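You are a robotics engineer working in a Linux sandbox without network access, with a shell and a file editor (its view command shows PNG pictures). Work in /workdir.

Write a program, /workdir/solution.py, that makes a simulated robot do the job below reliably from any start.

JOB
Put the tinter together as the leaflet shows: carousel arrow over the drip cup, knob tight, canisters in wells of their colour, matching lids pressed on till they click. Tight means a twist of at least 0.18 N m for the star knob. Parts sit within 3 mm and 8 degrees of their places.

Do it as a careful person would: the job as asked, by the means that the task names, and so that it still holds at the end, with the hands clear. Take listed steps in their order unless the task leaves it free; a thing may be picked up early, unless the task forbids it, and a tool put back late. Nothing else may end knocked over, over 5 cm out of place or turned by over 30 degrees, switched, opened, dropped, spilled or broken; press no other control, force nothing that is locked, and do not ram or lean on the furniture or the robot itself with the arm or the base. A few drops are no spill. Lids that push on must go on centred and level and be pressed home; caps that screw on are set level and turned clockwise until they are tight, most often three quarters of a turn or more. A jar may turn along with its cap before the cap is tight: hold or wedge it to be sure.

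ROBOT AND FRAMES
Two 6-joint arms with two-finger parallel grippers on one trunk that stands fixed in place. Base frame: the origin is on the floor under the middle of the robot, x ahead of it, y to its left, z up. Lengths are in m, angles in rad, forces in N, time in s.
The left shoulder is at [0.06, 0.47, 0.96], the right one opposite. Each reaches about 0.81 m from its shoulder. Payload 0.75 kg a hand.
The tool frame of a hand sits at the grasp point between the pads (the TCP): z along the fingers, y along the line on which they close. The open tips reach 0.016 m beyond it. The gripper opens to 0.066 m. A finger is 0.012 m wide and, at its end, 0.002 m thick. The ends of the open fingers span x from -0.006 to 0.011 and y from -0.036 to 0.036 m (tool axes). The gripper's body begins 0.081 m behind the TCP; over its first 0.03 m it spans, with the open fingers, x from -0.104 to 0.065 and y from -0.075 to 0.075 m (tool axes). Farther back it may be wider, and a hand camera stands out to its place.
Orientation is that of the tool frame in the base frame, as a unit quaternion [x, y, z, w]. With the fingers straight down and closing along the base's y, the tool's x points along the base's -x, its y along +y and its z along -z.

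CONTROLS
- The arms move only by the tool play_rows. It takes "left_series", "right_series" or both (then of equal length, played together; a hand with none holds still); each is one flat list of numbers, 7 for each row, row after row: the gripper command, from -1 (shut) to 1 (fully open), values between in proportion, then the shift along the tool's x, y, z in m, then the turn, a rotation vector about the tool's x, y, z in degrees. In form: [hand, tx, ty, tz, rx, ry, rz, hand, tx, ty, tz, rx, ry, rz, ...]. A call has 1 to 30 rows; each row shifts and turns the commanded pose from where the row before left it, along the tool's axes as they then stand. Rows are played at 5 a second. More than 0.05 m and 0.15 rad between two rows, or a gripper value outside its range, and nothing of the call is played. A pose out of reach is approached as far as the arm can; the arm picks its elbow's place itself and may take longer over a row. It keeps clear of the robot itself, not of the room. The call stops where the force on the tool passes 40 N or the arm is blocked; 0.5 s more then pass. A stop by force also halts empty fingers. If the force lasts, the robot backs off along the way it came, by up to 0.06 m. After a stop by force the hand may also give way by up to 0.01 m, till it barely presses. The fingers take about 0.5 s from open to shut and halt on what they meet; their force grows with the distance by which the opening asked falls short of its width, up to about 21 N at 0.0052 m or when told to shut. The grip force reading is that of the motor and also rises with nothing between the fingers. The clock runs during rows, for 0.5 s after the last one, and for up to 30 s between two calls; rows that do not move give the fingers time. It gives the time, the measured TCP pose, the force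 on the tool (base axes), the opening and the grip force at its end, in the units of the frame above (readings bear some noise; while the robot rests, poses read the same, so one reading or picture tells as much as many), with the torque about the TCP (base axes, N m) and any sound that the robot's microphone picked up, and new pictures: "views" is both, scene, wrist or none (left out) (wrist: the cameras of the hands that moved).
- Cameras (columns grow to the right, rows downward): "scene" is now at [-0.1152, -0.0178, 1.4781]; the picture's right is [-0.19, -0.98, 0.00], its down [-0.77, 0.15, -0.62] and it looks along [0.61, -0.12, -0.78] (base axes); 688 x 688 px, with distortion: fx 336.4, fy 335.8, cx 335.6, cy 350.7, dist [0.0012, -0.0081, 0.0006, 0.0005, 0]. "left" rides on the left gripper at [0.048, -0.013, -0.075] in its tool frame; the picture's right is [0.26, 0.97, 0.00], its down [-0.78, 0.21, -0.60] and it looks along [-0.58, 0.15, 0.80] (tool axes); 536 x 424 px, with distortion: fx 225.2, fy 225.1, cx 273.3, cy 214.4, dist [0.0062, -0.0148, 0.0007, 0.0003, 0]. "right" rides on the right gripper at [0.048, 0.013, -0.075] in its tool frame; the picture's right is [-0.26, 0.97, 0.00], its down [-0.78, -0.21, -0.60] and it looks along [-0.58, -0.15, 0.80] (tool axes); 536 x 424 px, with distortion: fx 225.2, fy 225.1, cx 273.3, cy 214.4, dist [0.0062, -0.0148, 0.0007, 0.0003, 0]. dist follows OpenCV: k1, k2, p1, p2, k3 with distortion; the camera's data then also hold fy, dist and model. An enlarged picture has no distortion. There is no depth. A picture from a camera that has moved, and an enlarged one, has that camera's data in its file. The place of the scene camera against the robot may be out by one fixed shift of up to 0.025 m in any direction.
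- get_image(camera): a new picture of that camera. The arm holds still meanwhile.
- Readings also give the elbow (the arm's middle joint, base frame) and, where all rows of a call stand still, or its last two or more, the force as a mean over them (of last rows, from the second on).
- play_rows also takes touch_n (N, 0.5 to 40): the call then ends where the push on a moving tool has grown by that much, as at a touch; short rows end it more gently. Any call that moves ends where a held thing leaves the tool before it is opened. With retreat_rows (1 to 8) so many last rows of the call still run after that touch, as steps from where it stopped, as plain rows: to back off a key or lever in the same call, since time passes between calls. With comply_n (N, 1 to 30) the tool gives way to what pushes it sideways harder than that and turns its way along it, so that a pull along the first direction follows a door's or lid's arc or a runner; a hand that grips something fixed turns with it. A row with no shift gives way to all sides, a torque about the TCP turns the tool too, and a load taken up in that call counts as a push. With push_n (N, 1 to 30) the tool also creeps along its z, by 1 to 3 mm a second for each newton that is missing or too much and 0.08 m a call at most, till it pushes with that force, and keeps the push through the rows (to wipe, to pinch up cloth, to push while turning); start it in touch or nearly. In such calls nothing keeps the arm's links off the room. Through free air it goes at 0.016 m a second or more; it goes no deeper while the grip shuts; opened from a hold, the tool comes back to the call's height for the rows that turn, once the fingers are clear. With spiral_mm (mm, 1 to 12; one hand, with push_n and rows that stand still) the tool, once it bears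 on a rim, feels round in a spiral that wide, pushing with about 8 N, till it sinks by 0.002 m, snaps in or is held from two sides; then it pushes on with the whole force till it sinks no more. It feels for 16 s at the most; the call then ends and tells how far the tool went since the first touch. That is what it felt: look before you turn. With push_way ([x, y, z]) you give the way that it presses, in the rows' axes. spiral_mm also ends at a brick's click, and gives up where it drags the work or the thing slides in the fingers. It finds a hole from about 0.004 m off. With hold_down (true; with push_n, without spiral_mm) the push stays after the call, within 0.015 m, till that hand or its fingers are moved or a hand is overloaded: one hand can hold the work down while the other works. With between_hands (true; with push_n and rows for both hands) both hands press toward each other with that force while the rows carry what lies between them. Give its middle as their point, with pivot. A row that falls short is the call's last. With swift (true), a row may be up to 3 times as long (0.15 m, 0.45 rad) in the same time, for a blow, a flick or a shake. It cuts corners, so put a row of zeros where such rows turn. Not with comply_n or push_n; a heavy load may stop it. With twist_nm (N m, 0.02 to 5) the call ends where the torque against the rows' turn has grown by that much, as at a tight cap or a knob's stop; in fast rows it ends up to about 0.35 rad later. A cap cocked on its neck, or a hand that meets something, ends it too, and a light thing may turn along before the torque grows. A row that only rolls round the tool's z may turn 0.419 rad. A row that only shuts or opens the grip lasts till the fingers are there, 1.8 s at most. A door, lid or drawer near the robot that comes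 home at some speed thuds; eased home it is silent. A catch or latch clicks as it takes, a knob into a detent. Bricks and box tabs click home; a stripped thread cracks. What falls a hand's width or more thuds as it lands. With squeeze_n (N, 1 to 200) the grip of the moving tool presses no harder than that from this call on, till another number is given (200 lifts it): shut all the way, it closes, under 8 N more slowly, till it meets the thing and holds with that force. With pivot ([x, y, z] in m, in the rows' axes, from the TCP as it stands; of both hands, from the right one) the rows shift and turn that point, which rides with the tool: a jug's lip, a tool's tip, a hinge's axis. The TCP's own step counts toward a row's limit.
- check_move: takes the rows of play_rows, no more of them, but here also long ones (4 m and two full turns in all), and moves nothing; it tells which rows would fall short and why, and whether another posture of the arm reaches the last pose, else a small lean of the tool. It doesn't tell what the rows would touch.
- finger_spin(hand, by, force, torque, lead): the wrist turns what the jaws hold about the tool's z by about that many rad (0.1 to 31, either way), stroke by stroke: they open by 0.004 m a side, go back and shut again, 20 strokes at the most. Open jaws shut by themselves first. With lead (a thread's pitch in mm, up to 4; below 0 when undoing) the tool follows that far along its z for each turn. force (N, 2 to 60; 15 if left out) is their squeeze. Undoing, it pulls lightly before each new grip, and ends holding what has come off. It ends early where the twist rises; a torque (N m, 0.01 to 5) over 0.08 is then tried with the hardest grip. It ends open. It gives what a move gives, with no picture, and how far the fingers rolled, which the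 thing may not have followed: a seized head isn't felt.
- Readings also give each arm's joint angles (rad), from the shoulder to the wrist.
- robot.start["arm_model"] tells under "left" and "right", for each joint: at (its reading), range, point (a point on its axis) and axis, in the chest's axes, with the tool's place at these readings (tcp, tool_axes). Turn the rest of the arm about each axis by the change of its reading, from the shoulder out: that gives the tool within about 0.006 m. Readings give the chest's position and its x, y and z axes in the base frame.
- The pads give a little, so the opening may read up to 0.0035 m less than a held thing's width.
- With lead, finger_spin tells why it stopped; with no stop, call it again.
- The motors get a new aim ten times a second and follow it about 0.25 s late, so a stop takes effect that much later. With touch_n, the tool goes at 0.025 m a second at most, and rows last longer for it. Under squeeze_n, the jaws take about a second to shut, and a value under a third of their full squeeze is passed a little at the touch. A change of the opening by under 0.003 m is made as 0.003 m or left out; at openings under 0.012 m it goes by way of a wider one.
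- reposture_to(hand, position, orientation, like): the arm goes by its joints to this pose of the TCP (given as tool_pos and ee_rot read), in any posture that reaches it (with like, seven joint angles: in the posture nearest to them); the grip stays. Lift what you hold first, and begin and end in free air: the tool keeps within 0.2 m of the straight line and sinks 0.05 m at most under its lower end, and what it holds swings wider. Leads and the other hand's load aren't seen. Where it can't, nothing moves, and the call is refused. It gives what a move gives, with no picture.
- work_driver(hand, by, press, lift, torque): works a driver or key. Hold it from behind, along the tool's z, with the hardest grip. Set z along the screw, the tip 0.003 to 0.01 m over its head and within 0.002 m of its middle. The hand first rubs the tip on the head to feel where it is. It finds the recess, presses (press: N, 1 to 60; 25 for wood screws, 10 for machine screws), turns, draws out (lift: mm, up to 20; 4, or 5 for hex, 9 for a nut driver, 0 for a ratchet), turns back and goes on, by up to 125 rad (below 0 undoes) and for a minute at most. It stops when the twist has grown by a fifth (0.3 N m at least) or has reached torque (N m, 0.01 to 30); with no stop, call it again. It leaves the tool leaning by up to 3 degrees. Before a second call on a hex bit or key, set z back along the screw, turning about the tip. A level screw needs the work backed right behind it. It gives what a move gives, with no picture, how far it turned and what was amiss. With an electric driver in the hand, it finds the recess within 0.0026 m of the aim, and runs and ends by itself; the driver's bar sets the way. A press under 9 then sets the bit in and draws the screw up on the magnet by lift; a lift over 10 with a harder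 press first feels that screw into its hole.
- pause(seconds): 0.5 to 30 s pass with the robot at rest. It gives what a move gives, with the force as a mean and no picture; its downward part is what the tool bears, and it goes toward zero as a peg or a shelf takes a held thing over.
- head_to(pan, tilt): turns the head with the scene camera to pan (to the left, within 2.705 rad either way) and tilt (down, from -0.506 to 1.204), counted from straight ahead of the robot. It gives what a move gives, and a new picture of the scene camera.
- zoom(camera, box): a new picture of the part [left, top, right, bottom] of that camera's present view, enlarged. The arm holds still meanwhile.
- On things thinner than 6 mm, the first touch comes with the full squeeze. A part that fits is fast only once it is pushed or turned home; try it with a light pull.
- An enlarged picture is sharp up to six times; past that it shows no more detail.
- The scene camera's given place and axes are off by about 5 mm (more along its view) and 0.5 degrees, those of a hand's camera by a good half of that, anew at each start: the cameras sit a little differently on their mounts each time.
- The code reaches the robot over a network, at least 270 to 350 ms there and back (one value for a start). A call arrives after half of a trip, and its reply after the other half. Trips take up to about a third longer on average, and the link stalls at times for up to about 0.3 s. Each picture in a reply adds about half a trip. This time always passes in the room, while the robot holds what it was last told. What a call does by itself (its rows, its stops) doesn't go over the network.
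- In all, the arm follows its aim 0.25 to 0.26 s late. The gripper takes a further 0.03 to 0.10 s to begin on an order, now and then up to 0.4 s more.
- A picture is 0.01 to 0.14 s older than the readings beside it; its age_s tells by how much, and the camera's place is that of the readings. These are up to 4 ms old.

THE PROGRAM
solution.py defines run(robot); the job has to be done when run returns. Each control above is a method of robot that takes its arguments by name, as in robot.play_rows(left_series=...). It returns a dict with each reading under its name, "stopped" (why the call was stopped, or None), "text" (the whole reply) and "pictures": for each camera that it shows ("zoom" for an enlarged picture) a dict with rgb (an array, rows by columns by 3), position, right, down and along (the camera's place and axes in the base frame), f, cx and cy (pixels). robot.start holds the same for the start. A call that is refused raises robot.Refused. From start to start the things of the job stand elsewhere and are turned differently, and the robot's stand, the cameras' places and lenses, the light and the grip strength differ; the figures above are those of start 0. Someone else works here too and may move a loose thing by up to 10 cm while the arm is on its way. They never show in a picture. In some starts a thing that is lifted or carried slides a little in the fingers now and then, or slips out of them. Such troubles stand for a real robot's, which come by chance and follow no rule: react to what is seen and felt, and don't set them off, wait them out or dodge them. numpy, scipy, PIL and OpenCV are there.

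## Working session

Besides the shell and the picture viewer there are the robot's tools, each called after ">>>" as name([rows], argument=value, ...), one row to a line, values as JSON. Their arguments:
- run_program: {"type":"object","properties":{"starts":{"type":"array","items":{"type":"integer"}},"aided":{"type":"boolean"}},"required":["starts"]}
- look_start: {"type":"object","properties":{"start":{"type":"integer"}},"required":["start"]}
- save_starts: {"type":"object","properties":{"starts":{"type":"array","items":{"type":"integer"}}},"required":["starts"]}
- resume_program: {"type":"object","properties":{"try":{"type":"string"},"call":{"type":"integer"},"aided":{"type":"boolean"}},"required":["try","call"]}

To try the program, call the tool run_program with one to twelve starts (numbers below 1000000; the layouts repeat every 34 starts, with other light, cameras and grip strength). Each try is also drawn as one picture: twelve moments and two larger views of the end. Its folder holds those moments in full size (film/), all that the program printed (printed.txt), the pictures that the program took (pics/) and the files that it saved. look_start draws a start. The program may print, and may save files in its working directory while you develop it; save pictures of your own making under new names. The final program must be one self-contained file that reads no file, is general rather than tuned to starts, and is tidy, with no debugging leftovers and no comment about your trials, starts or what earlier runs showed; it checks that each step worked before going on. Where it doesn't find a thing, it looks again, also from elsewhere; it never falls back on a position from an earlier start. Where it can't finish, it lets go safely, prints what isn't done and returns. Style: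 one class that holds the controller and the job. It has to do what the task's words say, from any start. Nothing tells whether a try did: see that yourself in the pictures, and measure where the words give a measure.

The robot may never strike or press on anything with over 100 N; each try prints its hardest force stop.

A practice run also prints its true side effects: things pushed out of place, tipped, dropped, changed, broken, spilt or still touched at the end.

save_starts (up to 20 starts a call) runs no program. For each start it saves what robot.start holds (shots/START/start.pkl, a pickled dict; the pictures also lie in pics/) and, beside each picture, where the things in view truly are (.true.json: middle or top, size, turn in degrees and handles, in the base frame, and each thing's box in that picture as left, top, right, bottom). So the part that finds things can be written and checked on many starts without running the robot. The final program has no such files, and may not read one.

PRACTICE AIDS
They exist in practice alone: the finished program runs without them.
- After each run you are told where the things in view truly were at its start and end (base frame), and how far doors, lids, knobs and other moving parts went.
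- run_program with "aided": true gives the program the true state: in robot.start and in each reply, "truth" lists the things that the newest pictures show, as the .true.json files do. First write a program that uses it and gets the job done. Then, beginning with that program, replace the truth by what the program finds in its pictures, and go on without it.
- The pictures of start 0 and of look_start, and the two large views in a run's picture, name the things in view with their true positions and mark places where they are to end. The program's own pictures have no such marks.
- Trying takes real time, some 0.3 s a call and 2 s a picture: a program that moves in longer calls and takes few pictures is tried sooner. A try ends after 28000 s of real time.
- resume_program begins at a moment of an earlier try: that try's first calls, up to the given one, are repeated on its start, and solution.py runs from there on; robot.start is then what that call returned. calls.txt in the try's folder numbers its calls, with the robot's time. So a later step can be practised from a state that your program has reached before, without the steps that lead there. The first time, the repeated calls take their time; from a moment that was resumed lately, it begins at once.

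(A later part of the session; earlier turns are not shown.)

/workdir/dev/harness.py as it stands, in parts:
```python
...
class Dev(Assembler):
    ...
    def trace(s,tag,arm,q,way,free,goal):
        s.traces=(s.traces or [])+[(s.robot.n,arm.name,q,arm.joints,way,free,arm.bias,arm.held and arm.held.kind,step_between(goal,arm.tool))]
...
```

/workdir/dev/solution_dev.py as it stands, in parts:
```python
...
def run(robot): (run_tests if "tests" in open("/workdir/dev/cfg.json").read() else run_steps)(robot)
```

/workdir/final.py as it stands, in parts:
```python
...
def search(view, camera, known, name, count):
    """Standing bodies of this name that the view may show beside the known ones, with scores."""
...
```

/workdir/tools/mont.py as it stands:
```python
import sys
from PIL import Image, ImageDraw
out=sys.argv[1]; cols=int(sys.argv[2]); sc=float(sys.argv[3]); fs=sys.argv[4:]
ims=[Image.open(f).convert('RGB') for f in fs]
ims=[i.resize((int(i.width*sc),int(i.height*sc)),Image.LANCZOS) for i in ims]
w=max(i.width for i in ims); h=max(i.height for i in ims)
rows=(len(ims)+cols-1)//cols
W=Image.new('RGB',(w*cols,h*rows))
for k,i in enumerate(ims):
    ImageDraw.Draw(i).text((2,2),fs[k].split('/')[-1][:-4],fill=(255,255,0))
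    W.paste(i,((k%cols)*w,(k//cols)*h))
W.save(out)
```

>>> run_program(starts=[238,239,240,248,249,253])

```text
start 238: the program ran to its end; ended at 1523 s after 904 calls; force stops 0; side effects: none; picture: runs/043_start238/film.png
truly, at the start (base frame, m): drip cup middle [0.387, 0.303, 0.756], turned -68.0 degrees; tinter carousel middle [0.503, 0.118, 0.757], turned -101.0 degrees; brass spacer middle [0.486, 0.356, 0.744], turned -81.0 degrees; red tint canister middle [0.318, -0.406, 0.777], turned -16.0 degrees; tint stirrer middle [0.621, -0.195, 0.794], turned 35.0 degrees; pump plunger middle [0.73, -0.292, 0.799], turned -73.0 degrees; yellow tint canister middle [0.337, -0.219, 0.777], turned -9.0 degrees; tint stirrer middle [0.631, -0.331, 0.794], turned -8.0 degrees; pump plunger middle [0.745, -0.339, 0.799], turned -73.0 degrees; blue tint canister middle [0.374, -0.495, 0.777], turned 27.0 degrees; tint stirrer middle [0.637, -0.399, 0.794], turned 5.0 degrees; pump plunger middle [0.76, -0.387, 0.799], turned -73.0 degrees; green tint canister middle [0.319, -0.299, 0.777], turned 23.0 degrees; tint stirrer middle [0.593, -0.462, 0.794], turned -10.0 degrees; pump plunger middle [0.774, -0.435, 0.799], turned -73.0 degrees; star knob middle [0.617, 0.303, 0.754], turned -74.0 degrees
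truly, at the end (base frame, m): drip cup middle [0.451, -0.111, 0.764], turned -51.0 degrees; tinter carousel middle [0.54, -0.11, 0.827], turned -90.0 degrees; brass spacer middle [0.54, -0.11, 0.848], turned -116.0 degrees; red tint canister middle [0.491, -0.059, 0.853], turned 135.0 degrees; tint stirrer middle [0.583, -0.151, 0.874], turned 36.0 degrees; pump plunger middle [0.474, -0.042, 0.873], turned -72.0 degrees; yellow tint canister middle [0.489, -0.16, 0.853], turned -134.0 degrees; tint stirrer middle [0.498, -0.152, 0.874], turned 13.0 degrees; pump plunger middle [0.472, -0.178, 0.873], turned -49.0 degrees; blue tint canister middle [0.59, -0.16, 0.853], turned -45.0 degrees; tint stirrer middle [0.498, -0.067, 0.874], turned 38.0 degrees; pump plunger middle [0.608, -0.177, 0.873], turned -19.0 degrees; green tint canister middle [0.592, -0.058, 0.853], turned 45.0 degrees; tint stirrer middle [0.583, -0.066, 0.874], turned 6.0 degrees; pump plunger middle [0.61, -0.041, 0.873], turned -41.0 degrees; star knob middle [0.54, -0.11, 0.867], turned 132.0 degrees
102 t163 STOP stopped in row 5 (right hand): the held thing left the tool; the commanded pose is now the
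Trouble: the carousel slipped out of the fingers.
178 t279 STOP stopped (left hand): the held thing left the tool; the commanded pose is now the measured 
Trouble: the spacer slipped out of the fingers.
The tinter is assembled.

start 239: the program ran to its end; ended at 1471 s after 877 calls; force stops 0; side effects: none; picture: runs/043_start239/film.png
truly, at the start (base frame, m): drip cup middle [0.355, 0.323, 0.756], turned -115.0 degrees; tinter carousel middle [0.455, 0.137, 0.757], turned -88.0 degrees; brass spacer middle [0.516, 0.339, 0.744], turned -116.0 degrees; red tint canister middle [0.4, -0.405, 0.777], turned 2.0 degrees; tint stirrer middle [0.645, -0.259, 0.794], turned -10.0 degrees; pump plunger middle [0.726, -0.272, 0.799], turned -73.0 degrees; yellow tint canister middle [0.314, -0.153, 0.777], turned 31.0 degrees; tint stirrer middle [0.624, -0.334, 0.794], turned -9.0 degrees; pump plunger middle [0.741, -0.319, 0.799], turned -73.0 degrees; blue tint canister middle [0.337, -0.488, 0.777], turned -13.0 degrees; tint stirrer middle [0.634, -0.422, 0.794], turned -15.0 degrees; pump plunger middle [0.755, -0.367, 0.799], turned -73.0 degrees; green tint canister middle [0.425, -0.217, 0.777], turned -5.0 degrees; tint stirrer middle [0.717, -0.496, 0.794], turned 18.0 degrees; pump plunger middle [0.769, -0.415, 0.799], turned -73.0 degrees; star knob middle [0.708, 0.273, 0.754], turned -52.0 degrees
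truly, at the end (base frame, m): drip cup middle [0.45, -0.11, 0.764], turned -104.0 degrees; tinter carousel middle [0.54, -0.11, 0.827], turned -90.0 degrees; brass spacer middle [0.54, -0.11, 0.848], turned -169.0 degrees; red tint canister middle [0.489, -0.058, 0.853], turned 134.0 degrees; tint stirrer middle [0.497, -0.153, 0.874], turned 7.0 degrees; pump plunger middle [0.472, -0.04, 0.873], turned -82.0 degrees; yellow tint canister middle [0.488, -0.161, 0.853], turned -136.0 degrees; tint stirrer middle [0.581, -0.153, 0.874], turned 4.0 degrees; pump plunger middle [0.47, -0.178, 0.873], turned -43.0 degrees; blue tint canister middle [0.59, -0.16, 0.853], turned -45.0 degrees; tint stirrer middle [0.496, -0.065, 0.874], turned 18.0 degrees; pump plunger middle [0.607, -0.177, 0.873], turned -36.0 degrees; green tint canister middle [0.59, -0.059, 0.853], turned 45.0 degrees; tint stirrer middle [0.582, -0.066, 0.874], turned 59.0 degrees; pump plunger middle [0.608, -0.042, 0.873], turned -55.0 degrees; star knob middle [0.54, -0.11, 0.867], turned -162.0 degrees
Trouble: the blue canister is not where it was.
The tinter is assembled.

start 240: the program ran to its end; ended at 1649 s after 938 calls; force stops 0; side effects: none; picture: runs/043_start240/film.png
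truly, at the start (base frame, m): drip cup middle [0.418, 0.337, 0.756], turned -120.0 degrees; tinter carousel middle [0.499, 0.152, 0.757], turned -93.0 degrees; brass spacer middle [0.518, 0.356, 0.744], turned -63.0 degrees; red tint canister middle [0.425, -0.408, 0.777], turned -31.0 degrees; tint stirrer middle [0.605, -0.231, 0.794], turned 19.0 degrees; pump plunger middle [0.771, -0.27, 0.799], turned -106.0 degrees; yellow tint canister middle [0.389, -0.243, 0.777], turned 30.0 degrees; tint stirrer middle [0.639, -0.347, 0.794], turned 6.0 degrees; pump plunger middle [0.757, -0.318, 0.799], turned -106.0 degrees; blue tint canister middle [0.314, -0.383, 0.777], turned -15.0 degrees; tint stirrer middle [0.601, -0.412, 0.794], turned 13.0 degrees; pump plunger middle [0.743, -0.366, 0.799], turned -106.0 degrees; green tint canister middle [0.412, -0.329, 0.777], turned 0.0 degrees; tint stirrer middle [0.643, -0.496, 0.794], turned 0.0 degrees; pump plunger middle [0.729, -0.414, 0.799], turned -106.0 degrees; star knob middle [0.692, 0.327, 0.754], turned -110.0 degrees
truly, at the end (base frame, m): drip cup middle [0.45, -0.11, 0.764], turned -118.0 degrees; tinter carousel middle [0.541, -0.11, 0.827], turned -90.0 degrees; brass spacer middle [0.54, -0.11, 0.848], turned -125.0 degrees; red tint canister middle [0.491, -0.059, 0.853], turned 134.0 degrees; tint stirrer middle [0.497, -0.153, 0.874], turned -55.0 degrees; pump plunger middle [0.472, -0.178, 0.873], turned -82.0 degrees; yellow tint canister middle [0.489, -0.161, 0.853], turned -135.0 degrees; tint stirrer middle [0.582, -0.153, 0.874], turned 27.0 degrees; pump plunger middle [0.607, -0.178, 0.873], turned -53.0 degrees; blue tint canister middle [0.59, -0.161, 0.853], turned -45.0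 degrees; tint stirrer middle [0.499, -0.068, 0.874], turned 46.0 degrees; pump plunger middle [0.474, -0.042, 0.873], turned -111.0 degrees; green tint canister middle [0.591, -0.06, 0.853], turned 45.0 degrees; tint stirrer middle [0.584, -0.067, 0.874], turned 25.0 degrees; pump plunger middle [0.609, -0.042, 0.873], turned -86.0 degrees; star knob middle [0.54, -0.11, 0.867], turned 140.0 degrees
Trouble: the carousel is not where it was.
114 t203 STOP stopped (right hand): the held thing left the tool; the commanded pose is now the measured
Trouble: the stirrer slipped out of the fingers.
Trouble: the stirrer is not where it was.
The tinter is assembled.

start 248: the program ran to its end; ended at 1511 s after 888 calls; force stops 0; side effects: none; picture: runs/043_start248/film.png
truly, at the start (base frame, m): drip cup middle [0.408, 0.421, 0.756], turned -90.0 degrees; tinter carousel middle [0.568, 0.243, 0.757], turned -94.0 degrees; brass spacer middle [0.488, 0.444, 0.744], turned -104.0 degrees; red tint canister middle [0.35, -0.302, 0.777], turned -12.0 degrees; tint stirrer middle [0.645, -0.102, 0.794], turned 33.0 degrees; pump plunger middle [0.695, -0.19, 0.799], turned -79.0 degrees; yellow tint canister middle [0.396, -0.107, 0.777], turned -11.0 degrees; tint stirrer middle [0.59, -0.248, 0.794], turned -5.0 degrees; pump plunger middle [0.705, -0.239, 0.799], turned -79.0 degrees; blue tint canister middle [0.346, -0.384, 0.777], turned 10.0 degrees; tint stirrer middle [0.626, -0.324, 0.794], turned -4.0 degrees; pump plunger middle [0.715, -0.288, 0.799], turned -79.0 degrees; green tint canister middle [0.38, -0.186, 0.777], turned -9.0 degrees; tint stirrer middle [0.622, -0.382, 0.794], turned -2.0 degrees; pump plunger middle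 [0.725, -0.337, 0.799], turned -79.0 degrees; star knob middle [0.616, 0.4, 0.754], turned -78.0 degrees
truly, at the end (base frame, m): drip cup middle [0.45, -0.01, 0.764], turned -180.0 degrees; tinter carousel middle [0.54, -0.01, 0.827], turned -91.0 degrees; brass spacer middle [0.54, -0.01, 0.848], turned -108.0 degrees; red tint canister middle [0.491, 0.04, 0.853], turned 135.0 degrees; tint stirrer middle [0.584, 0.031, 0.874], turned 115.0 degrees; pump plunger middle [0.609, 0.058, 0.873], turned -50.0 degrees; yellow tint canister middle [0.488, -0.061, 0.853], turned -137.0 degrees; tint stirrer middle [0.496, -0.054, 0.874], turned 16.0 degrees; pump plunger middle [0.474, 0.057, 0.873], turned -50.0 degrees; blue tint canister middle [0.59, -0.062, 0.853], turned -44.0 degrees; tint stirrer middle [0.583, -0.054, 0.874], turned 7.0 degrees; pump plunger middle [0.469, -0.078, 0.873], turned -45.0 degrees; green tint canister middle [0.591, 0.04, 0.853], turned 45.0 degrees; tint stirrer middle [0.499, 0.032, 0.874], turned 23.0 degrees; pump plunger middle [0.607, -0.079, 0.873], turned -55.0 degrees; star knob middle [0.54, -0.01, 0.867], turned -90.0 degrees
Trouble: the spacer is not where it was.
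The tinter is assembled.

start 249: the program ran to its end; ended at 1433 s after 847 calls; force stops 0; side effects: none; picture: runs/043_start249/film.png
truly, at the start (base frame, m): drip cup middle [0.442, 0.334, 0.756], turned -60.0 degrees; tinter carousel middle [0.515, 0.104, 0.757], turned -98.0 degrees; brass spacer middle [0.518, 0.357, 0.744], turned -95.0 degrees; red tint canister middle [0.416, -0.419, 0.777], turned -7.0 degrees; tint stirrer middle [0.612, -0.25, 0.794], turned -2.0 degrees; pump plunger middle [0.747, -0.259, 0.799], turned -101.0 degrees; yellow tint canister middle [0.39, -0.24, 0.777], turned -10.0 degrees; tint stirrer middle [0.608, -0.346, 0.794], turned 0.0 degrees; pump plunger middle [0.738, -0.308, 0.799], turned -101.0 degrees; blue tint canister middle [0.318, -0.49, 0.777], turned -12.0 degrees; tint stirrer middle [0.649, -0.428, 0.794], turned 0.0 degrees; pump plunger middle [0.728, -0.358, 0.799], turned -101.0 degrees; green tint canister middle [0.286, -0.223, 0.777], turned 35.0 degrees; tint stirrer middle [0.598, -0.52, 0.794], turned 26.0 degrees; pump plunger middle [0.719, -0.407, 0.799], turned -101.0 degrees; star knob middle [0.701, 0.309, 0.754], turned -71.0 degrees
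truly, at the end (base frame, m): drip cup middle [0.45, -0.11, 0.764], turned -53.0 degrees; tinter carousel middle [0.539, -0.11, 0.827], turned -90.0 degrees; brass spacer middle [0.54, -0.11, 0.848], turned -161.0 degrees; red tint canister middle [0.488, -0.059, 0.853], turned 135.0 degrees; tint stirrer middle [0.496, -0.152, 0.874], turned 8.0 degrees; pump plunger middle [0.471, -0.178, 0.873], turned -82.0 degrees; yellow tint canister middle [0.488, -0.161, 0.853], turned -136.0 degrees; tint stirrer middle [0.581, -0.152, 0.874], turned 15.0 degrees; pump plunger middle [0.606, -0.178, 0.873], turned -69.0 degrees; blue tint canister middle [0.589, -0.161, 0.853], turned -45.0 degrees; tint stirrer middle [0.495, -0.068, 0.874], turned 37.0 degrees; pump plunger middle [0.47, -0.042, 0.873], turned -106.0 degrees; green tint canister middle [0.59, -0.06, 0.853], turned 44.0 degrees; tint stirrer middle [0.58, -0.068, 0.874], turned 77.0 degrees; pump plunger middle [0.608, -0.043, 0.873], turned -74.0 degrees; star knob middle [0.54, -0.11, 0.867], turned 146.0 degrees
Trouble: the knob is turned another way.
The tinter is assembled.

start 253: the program ran to its end; ended at 1421 s after 894 calls; force stops 0; side effects: none; picture: runs/043_start253/film.png
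truly, at the start (base frame, m): drip cup middle [0.377, 0.325, 0.756], turned -76.0 degrees; tinter carousel middle [0.487, 0.121, 0.757], turned -76.0 degrees; brass spacer middle [0.507, 0.295, 0.744], turned -63.0 degrees; red tint canister middle [0.327, -0.387, 0.777], turned -4.0 degrees; tint stirrer middle [0.619, -0.209, 0.794], turned 10.0 degrees; pump plunger middle [0.733, -0.286, 0.799], turned -96.0 degrees; yellow tint canister middle [0.435, -0.242, 0.777], turned 18.0 degrees; tint stirrer middle [0.63, -0.291, 0.794], turned 25.0 degrees; pump plunger middle [0.728, -0.335, 0.799], turned -96.0 degrees; blue tint canister middle [0.439, -0.516, 0.777], turned -1.0 degrees; tint stirrer middle [0.626, -0.354, 0.794], turned -8.0 degrees; pump plunger middle [0.723, -0.385, 0.799], turned -96.0 degrees; green tint canister middle [0.454, -0.326, 0.777], turned 6.0 degrees; tint stirrer middle [0.604, -0.489, 0.794], turned -9.0 degrees; pump plunger middle [0.717, -0.435, 0.799], turned -96.0 degrees; star knob middle [0.601, 0.303, 0.754], turned -83.0 degrees
truly, at the end (base frame, m): drip cup middle [0.45, -0.111, 0.764], turned -64.0 degrees; tinter carousel middle [0.54, -0.11, 0.827], turned -90.0 degrees; brass spacer middle [0.54, -0.11, 0.848], turned -141.0 degrees; red tint canister middle [0.49, -0.059, 0.853], turned 136.0 degrees; tint stirrer middle [0.498, -0.151, 0.874], turned -4.0 degrees; pump plunger middle [0.472, -0.177, 0.873], turned -74.0 degrees; yellow tint canister middle [0.49, -0.16, 0.853], turned -135.0 degrees; tint stirrer middle [0.583, -0.152, 0.874], turned 34.0 degrees; pump plunger middle [0.608, -0.178, 0.873], turned -61.0 degrees; blue tint canister middle [0.591, -0.16, 0.853], turned -46.0 degrees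; tint stirrer middle [0.499, -0.067, 0.874], turned 24.0 degrees; pump plunger middle [0.473, -0.042, 0.873], turned -87.0 degrees; green tint canister middle [0.591, -0.058, 0.853], turned 45.0 degrees; tint stirrer middle [0.582, -0.066, 0.874], turned 18.0 degrees; pump plunger middle [0.608, -0.04, 0.873], turned -66.0 degrees; star knob middle [0.54, -0.11, 0.867], turned 148.0 degrees
Trouble: the cup is not where it was.
The tinter is assembled.
```

```bash
cd /workdir && cat > dev/t_brief.py <<'E'
"""Anomalies in the traces of a run. usage: run-prefix"""
import sys,glob,re,numpy as np
for d in sorted(glob.glob('/workdir/runs/%s*'%sys.argv[1])):
    T=open(d+'/trace.txt').read().replace('np.float64','').splitlines(); print('==',d[-14:])
    tw=[float(re.search(r'T \[(.*?)\]',l).group(1).split()[2]) for l in T if ' stroke ' in l]
    pr=[(l.split()[3],'snap' in l or 'click' in l) for l in T if ' pressed ' in l]
    print('  strokes',len(tw),'median %.0f'%np.median(tw or [0]),tw[-3:],'gap',[l.split()[-1] for l in T if '  gap' in l],'snaps at',[f for f,s in pr if s])
    for l in T:
        w=l.split()
        if any(k in l for k in('MISHAP','refit','seek','STOP','shove','refused','REFUSED','DROP')): print('  ',l[:190])
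        elif 'barrel' in l and np.abs(np.array(l.split('[')[1].strip(']').split(),float)).max()>2: print('  ',l)
        elif 'PECK' in l and int(re.search(r' (\d+) \[',l).group(1))>=2: print('  ',l)
        elif 'lean/heading' in l and max(map(float,re.search(r'cost (\S+) (\S+)',l).groups()))>6: print('  ',l)
E
python dev/t_brief.py 043
```

```text
== s/043_start238
  strokes 20 median 7 [17.0, 49.0, 52.0] gap ['0.00'] snaps at ['44', '25', '44', '25']
      REFUSED reposture_to {'hand': 'left', 'position': [0.57, 0.132, 0.917], 'like': [0.611, 0.502, 0.0, 1.635, 2.191, -0.094, 0.748], 'orientation': [0.824, -0.335, 0.454, 0.059]}
   22 t41 refused [1.8 1.1 24.4 15.3 5.0 9.9] [6.1 5.1 16.5 21.9 -1.0 7.5]
   102 t163 STOP stopped in row 5 (right hand): the held thing left the tool; the commanded pose is now the measured one
   102 t163 MISHAP the carousel slipped out of the fingers
   109 t170   seek carousel ((0.47), [0.321, 0.104, 0.74], (1.0)) ((0.47), [0.321, 0.104, 0.74], (1.0)) ((0.13), [0.321, 0.104, 0.74], (1.0))
   150 t234   PECK carousel 36.00 2 [0.6 0.2 33.9]
   154 t239   PECK carousel 36.00 3 [-0.7 -0.1 29.9]
   178 t279 STOP stopped (left hand): the held thing left the tool; the commanded pose is now the measured one
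   178 t279 MISHAP the spacer slipped out of the fingers
   184 t284   seek spacer ((0.33), [0.398, 0.175, 0.74], (1.0)) ((0.2), [0.388, 0.171, 0.755], (-0.0)) ((0.19), [0.388, 0.173, 0.755], (-0.0)) ((0.19), [0.389, 0.17, 0.755], (-0.1))
   215 t340   refit spacer 0.56 0.60 [0.2 0.4 0.0 0.0 0.0 14.2]
   217 t342   refit spacer 0.48 0.46 [0.2 0.1 0.0 0.0 0.0 -6.6]
   291 t450   PECK knob 4.60 2 [-0.5 -0.7 -2.3]
   526 t929   PECK stirrer 70.00 2 [-0.0 -2.7 66.3]
   639 t1101   PECK green lid 41.00 2 [-0.9 -0.5 31.1]
== s/043_start239
  strokes 19 median 7 [4.0, 40.0, 37.0] gap ['0.00'] snaps at ['44', '25', '44', '34']
      REFUSED reposture_to {'hand': 'left', 'position': [0.568, 0.157, 0.919], 'like': [0.563, 0.454, 0.0, 1.712, -0.949, 0.041, -2.588], 'orientation': [0.792, -0.403, 0.458, 0.024]}
   24 t45 refused [1.1 0.4 25.4 -17.5 -5.7 -22.3] [5.6 4.6 17.3 -9.5 0.4 -25.8]
   410 t745   refit blue canister 0.02 0.12 [-10.7 -5.2 0.0 -0.0 -0.0 -2226.4]
   410 t745 MISHAP the blue canister is not where it was
   416 t752   seek blue canister ((0.53), [0.275, -0.496, 0.74], (1.0))
   651 t1117   PECK red lid 2.60 2 [0.4 0.2 -0.2]
   698 t1191   PECK blue lid 2.60 2 [0.6 0.2 3.5]
   702 t1197   PECK blue lid 2.60 3 [0.7 -0.9 3.8]
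   706 t1203   PECK blue lid 2.60 4 [0.2 -0.2 2.9]
   710 t1209   PECK blue lid 2.60 5 [0.3 0.5 1.7]
   852 t1433   refit plunger 0.42 0.69 [0.6 0.0 0.0 0.0 0.0 -127.3]
== s/043_start240
  strokes 19 median 9 [11.0, 50.0, 52.0] gap ['0.00'] snaps at ['44', '44', '34', '34']
      REFUSED reposture_to {'hand': 'left', 'position': [0.572, 0.154, 0.91], 'like': [0.595, 0.491, 0.0, 1.658, 2.177, -0.156, 0.747], 'orientation': [0.837, -0.327, 0.438, 0.026]}
   22 t42 refused [1.2 1.1 24.3 15.5 4.1 9.9] [5.9 5.0 16.8 21.7 -1.6 7.5]
   42 t76   refit carousel 0.01 0.03 [4.5 -10.2 0.0 0.0 0.0 -235.0]
   42 t76 MISHAP the carousel is not where it was
   48 t82   seek carousel ((0.51), [0.449, 0.232, 0.74], (1.0)) ((0.51), [0.449, 0.232, 0.74], (1.0)) ((0.51), [0.449, 0.232, 0.74], (1.0)) ((0.24), [0.449, 0.232, 0.74], (1.0))
   114 t203 STOP stopped (right hand): the held thing left the tool; the commanded pose is now the measured one
   114 t203 MISHAP the stirrer slipped out of the fingers
   121 t210   seek stirrer ((0.37), [0.344, -0.064, 0.76], (-0.2)) ((0.29), [0.344, -0.064, 0.759], (-0.0)) ((0.14), [0.328, -0.072, 0.759], (0.1))
   162 t273   PECK carousel 36.00 2 [-0.6 -0.8 29.9]
   202 t335   refit spacer 0.47 0.56 [-0.1 0.1 0.0 0.0 0.0 -35.4]
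   204 t337   refit spacer 0.44 0.45 [-0.0 0.0 0.0 0.0 0.0 53.7]
   231 t381   refit knob 0.58 1.00 [0.0 -0.1 0.0 0.0 0.0 -163.7]
      REFUSED reposture_to {'hand': 'right', 'position': [0.385, 0.027, 0.899], 'like': [0.974, 0.486, 0.0, 1.725, -1.585, -0.052, 1.501], 'orientation': [-0.461, 0.766, 0.214, 0.394]}
   563 t1020 refused [10.2 5.9 17.0 -6.9 4.5 10.8] [9.8 5.2 17.3 -15.8 -0.5 15.0]
      REFUSED reposture_to {'hand': 'right', 'position': [0.315, -0.016, 0.877], 'like': [0.935, 0.416, 0.0, 1.756, -2.472, -0.554, 1.919], 'orientation': [0.702, -0.646, -0.196, -0.226]}
   565 t1025 refused [9.8 5.2 17.3 -13.3 -0.5 12.5] [9.4 4.5 17.6 -24.7 -5.5 19.1]
   584 t1066 MISHAP the stirrer is not where it was
   591 t1074   seek stirrer ((0.44), [0.285, -0.05, 0.76], (-0.2)) ((0.44), [0.286, -0.05, 0.76], (-0.2)) ((0.35), [0.286, -0.051, 0.76], (0.0)) ((0.2), [0.288, -0.038, 0.76], (-0.1))
   591 t1074 stirrer left lean/heading [50.0 130.0] 290.00 cost 6.84 1.89 [0.0 0.0 1.0 300.0 77.0 740.0]
      REFUSED reposture_to {'hand': 'left', 'position': [0.287, 0.078, 1.006], 'like': [0.93, -0.095, 0.0, 2.24, -1.381, -0.272, -2.007], 'orientation': [0.678, -0.529, 0.428, 0.276]}
   606 t1114 refused [8.5 1.9 20.2 -1.1 2.8 -19.7] [9.3 -0.7 22.4 -13.8 -2.7 -20.0]
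   766 t1375   PECK blue lid 2.60 2 [-0.1 -0.1 0.4]
== s/043_start248
  strokes 25 median 7 [9.0, 34.0, 48.0] gap ['0.00'] snaps at ['44', '34', '25', '34']
   166 t273   refit spacer 0.00 0.00 [-5.1 1.1 0.0 0.0 0.0 -26.8]
   166 t273 MISHAP the spacer is not where it was
   174 t282   seek spacer ((0.44), [0.564, 0.438, 0.74], (1.0))
      REFUSED reposture_to {'hand': 'right', 'position': [0.486, 0.068, 1.059], 'like': [0.898, 0.532, 0.0, 1.298, 1.196, 0.011, 2.23], 'orientation': [0.756, 0.243, 0.503, -0.342]}
   354 t665 refused [10.6 0.8 20.8 22.3 -8.4 16.1] [9.0 5.4 13.2 12.0 0.1 22.2]
      REFUSED reposture_to {'hand': 'right', 'position': [0.577, 0.032, 0.941], 'like': [0.737, 0.994, 0.0, 0.54, 0.162, 0.855, 2.844], 'orientation': [0.819, 0.435, 0.341, -0.154]}
   356 t668 refused [9.0 5.4 13.2 12.7 0.1 21.5] [7.4 10.1 5.6 1.6 8.6 28.4]
   584 t1024   refit green lid 0.55 0.55 [-0.1 -0.2 0.0 0.0 0.0 20.4]
   586 t1026   refit green lid 0.60 0.58 [-0.0 -0.0 0.0 0.0 0.0 33.8]
== s/043_start249
  strokes 19 median 7 [9.0, 37.0, 34.0] gap ['0.00'] snaps at ['44', '34', '44', '44']
      REFUSED reposture_to {'hand': 'left', 'position': [0.587, 0.137, 0.914], 'like': [0.605, 0.542, 0.0, 1.578, -1.049, 0.149, -2.306], 'orientation': [0.827, -0.324, 0.458, 0.034]}
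   24 t46 refused [1.4 1.8 23.3 -17.4 -4.3 -19.8] [6.0 5.5 16.0 -10.5 1.5 -23.0]
   159 t249   refit spacer 0.38 0.48 [-0.4 1.3 0.0 0.0 0.0 -38.2]
   161 t252   refit spacer 0.45 0.46 [0.0 -0.1 0.0 0.0 0.0 -23.6]
   191 t298   refit knob 0.37 1.00 [-0.1 0.1 0.0 0.0 0.0 467.7]
   191 t298 MISHAP the knob is turned another way
   735 t1267 plunger right lean/heading [40.0 20.0] 340.00 cost 1.52 6.09 final
== s/043_start253
  strokes 19 median 8 [9.0, 60.0, 64.0] gap ['0.00'] snaps at ['25', '25', '44', '25']
   13 t29   refit cup 0.00 0.04 [-8.2 0.9 0.0 0.0 0.0 -11.3]
   13 t29 MISHAP the cup is not where it was
   19 t35   seek cup ((0.56), [0.443, 0.283, 0.74], (1.0))
      REFUSED reposture_to {'hand': 'left', 'position': [0.57, 0.109, 0.917], 'like': [0.652, 0.541, 0.0, 1.569, -0.967, 0.137, -2.326], 'orientation': [0.827, -0.321, 0.456, 0.066]}
   33 t57 refused [2.6 1.9 23.1 -16.3 -4.3 -20.1] [6.4 5.5 15.9 -9.7 1.4 -23.2]
   178 t271   refit spacer 0.57 0.59 [0.0 0.0 0.0 0.0 0.0 23.9]
   201 t301   refit spacer 0.47 0.52 [-0.1 -0.1 0.0 0.0 0.0 101.7]
   203 t304   refit spacer 0.42 0.32 [-0.9 -0.4 0.0 0.0 0.0 -1.2]
   629 t1026   PECK green lid 2.60 2 [0.8 0.5 2.4]
   633 t1032   PECK green lid 2.60 3 [-0.6 0.2 1.1]
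   723 t1170   PECK blue lid 2.60 2 [0.5 0.2 0.5]
   778 t1258 plunger right lean/heading [40.0 60.0] 20.00 cost 1.27 7.53 final
```

View /workdir/runs/043_start238/film.png

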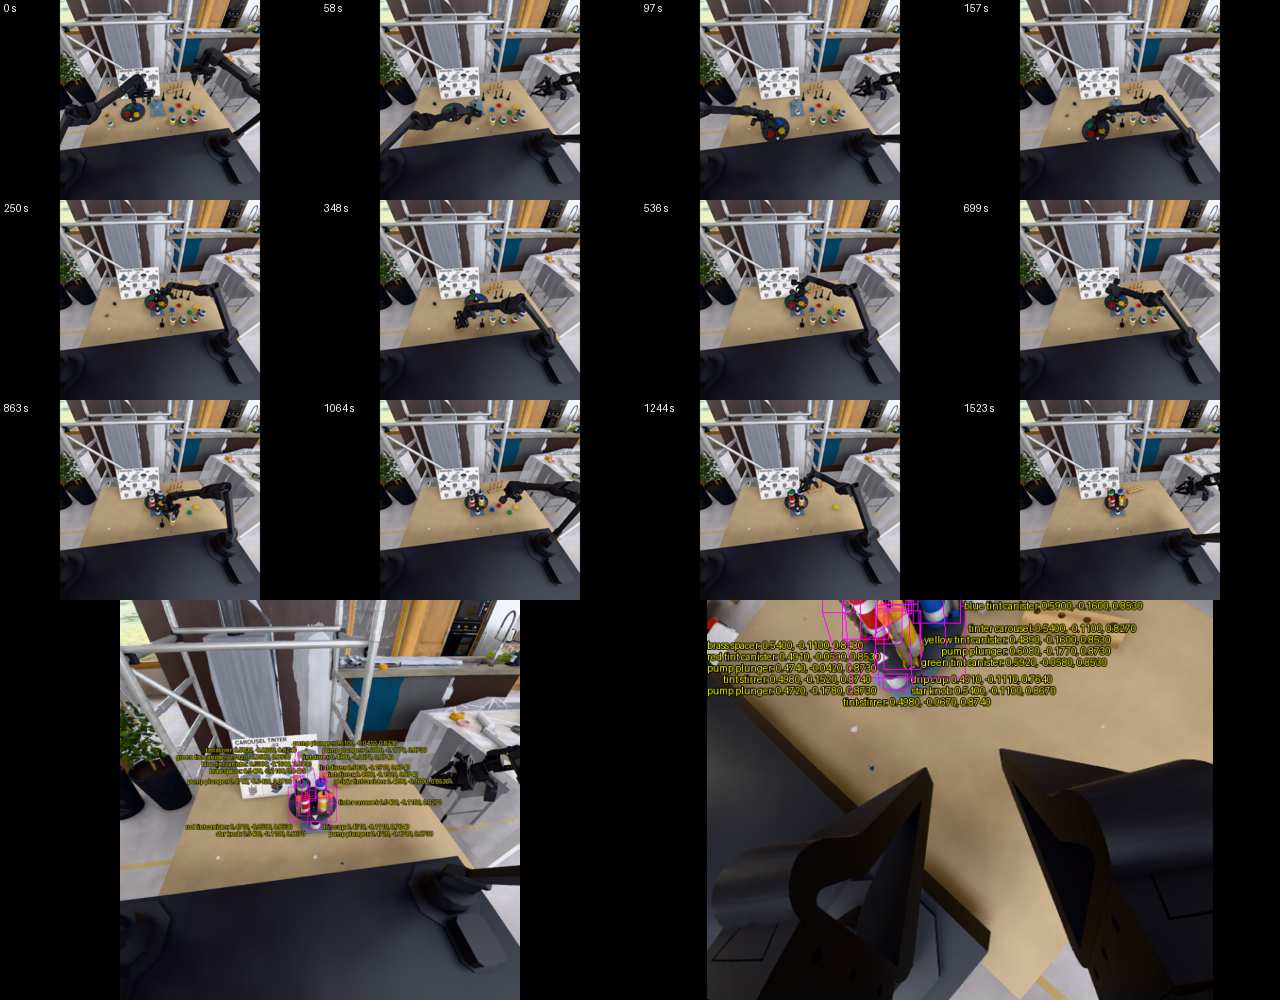

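```bash
cd /workdir && awk '$1>=552 && $1<=592' runs/043_start240/trace.txt | sed 's/np.float64//g' | grep -v "  survey" | cut -c1-220; ls runs/043_start240/look_5[5-8]*.jpg
```

```text
555 t1012     look [0.1 -0.5 0.2 -0.5 4.6 2.1] [('red canister', 48, 0.33), ('trunk', 32, 0.28)]
557 t1014     look [0.2 0.3 -0.0 -0.5 0.7 0.4] [('base', 117, 0.41), ('red canister', 38, 0.26), ('trunk', 32, 0.28)]
559 t1018   width 8.4 miss [1.1 1.2 1.2 0.7 -5.6 -4.3] 91 0.93
560 t1018     look [-0.5 0.0 -0.5 -0.2 0.2 -0.4] held 47 0.53 [2.3 1.2 3.3 -6.3 14.9 -0.3] [('base', 75, 0.25), ('trunk', 32, 0.28)]
562 t1020     look [0.3 -0.2 0.3 -0.1 -0.3 0.0] held 45 0.60 [-0.1 0.1 1.4 -7.1 17.3 -0.5] [('trunk', 32, 0.28)]
562 t1020   travel 0.05 0 0.08
563 t1020 refused [10.2 5.9 17.0 -6.9 4.5 10.8] [9.8 5.2 17.3 -15.8 -0.5 15.0]
565 t1025 refused [9.8 5.2 17.3 -13.3 -0.5 12.5] [9.4 4.5 17.6 -24.7 -5.5 19.1]
568 t1030     look [0.0 0.0 0.0 0.0 0.0 0.0] held 45 0.69 [0.2 0.2 0.3 -13.7 0.2 1.0] [('trunk', 32, 0.28)]
570 t1032     look [0.0 0.0 0.0 0.0 0.0 0.0] held 46 0.70 [0.0 0.1 0.0 -7.9 0.1 -0.1] [('trunk', 32, 0.28)]
572 t1035     look [0.0 0.0 0.0 0.0 0.0 0.0] held 46 0.83 [0.0 0.1 0.3 -7.6 0.2 0.0] [('trunk', 32, 0.28)]
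572 t1035   seen [0.6 0.2 2.4 -8.0 -3.1 0.1]
576 t1040     look [2.6 -0.2 -0.8 -4.2 -2.6 -6.9] [('trunk', 32, 0.28), ('stirrer', 73, 0.11)]
576 t1040   left [0.0 -0.0 -0.1 -0.7 -0.1 -0.4] 73 0.11
576 t1040 == checkpoint 11
576 t1040 stirrer left lean/heading [50.0 220.0] 230.00 cost 3.47 1.59 [0.0 0.0 1.0 300.0 76.8 740.0]
576 t1040   travel 0.05 0.13 0
581 t1061   travel 0.05 0 0
584 t1066     look [2.1 -1.8 1.4 -2.4 1.0 6.1] [('trunk', 32, 0.28), ('stirrer', 53, 0.13)]
584 t1066 MISHAP the stirrer is not where it was
586 t1070   travel 0.05 0 0
591 t1074   seek stirrer ((0.44), [0.285, -0.05, 0.76], (-0.2)) ((0.44), [0.286, -0.05, 0.76], (-0.2)) ((0.35), [0.286, -0.051, 0.76], (0.0)) ((0.2), [0.288, -0.038, 0.76], (-0.1))
591 t1074 == checkpoint 11
591 t1074 stirrer left lean/heading [50.0 130.0] 290.00 cost 6.84 1.89 [0.0 0.0 1.0 300.0 77.0 740.0]
592 t1092   travel 0.05 0 0
runs/043_start240/look_55.jpg
runs/043_start240/look_555.jpg
runs/043_start240/look_557.jpg
runs/043_start240/look_560.jpg
runs/043_start240/look_562.jpg
runs/043_start240/look_568.jpg
runs/043_start240/look_570.jpg
runs/043_start240/look_572.jpg
runs/043_start240/look_576.jpg
runs/043_start240/look_58.jpg
runs/043_start240/look_584.jpg
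```

```bash
cd /workdir/runs/043_start240 && python ../../tools/mont.py /tmp/m.jpg 3 0.5 look_557.jpg look_562.jpg look_572.jpg look_576.jpg look_584.jpg && awk '$1>=548 && $1<=556' trace.txt | grep lean
```

```text
549 t979 stirrer right lean/heading [-130.0 40.0] 40.00 cost 3.23 2.59 [0.0 1.0 -0.1 320.0 -56.8 759.8]
```

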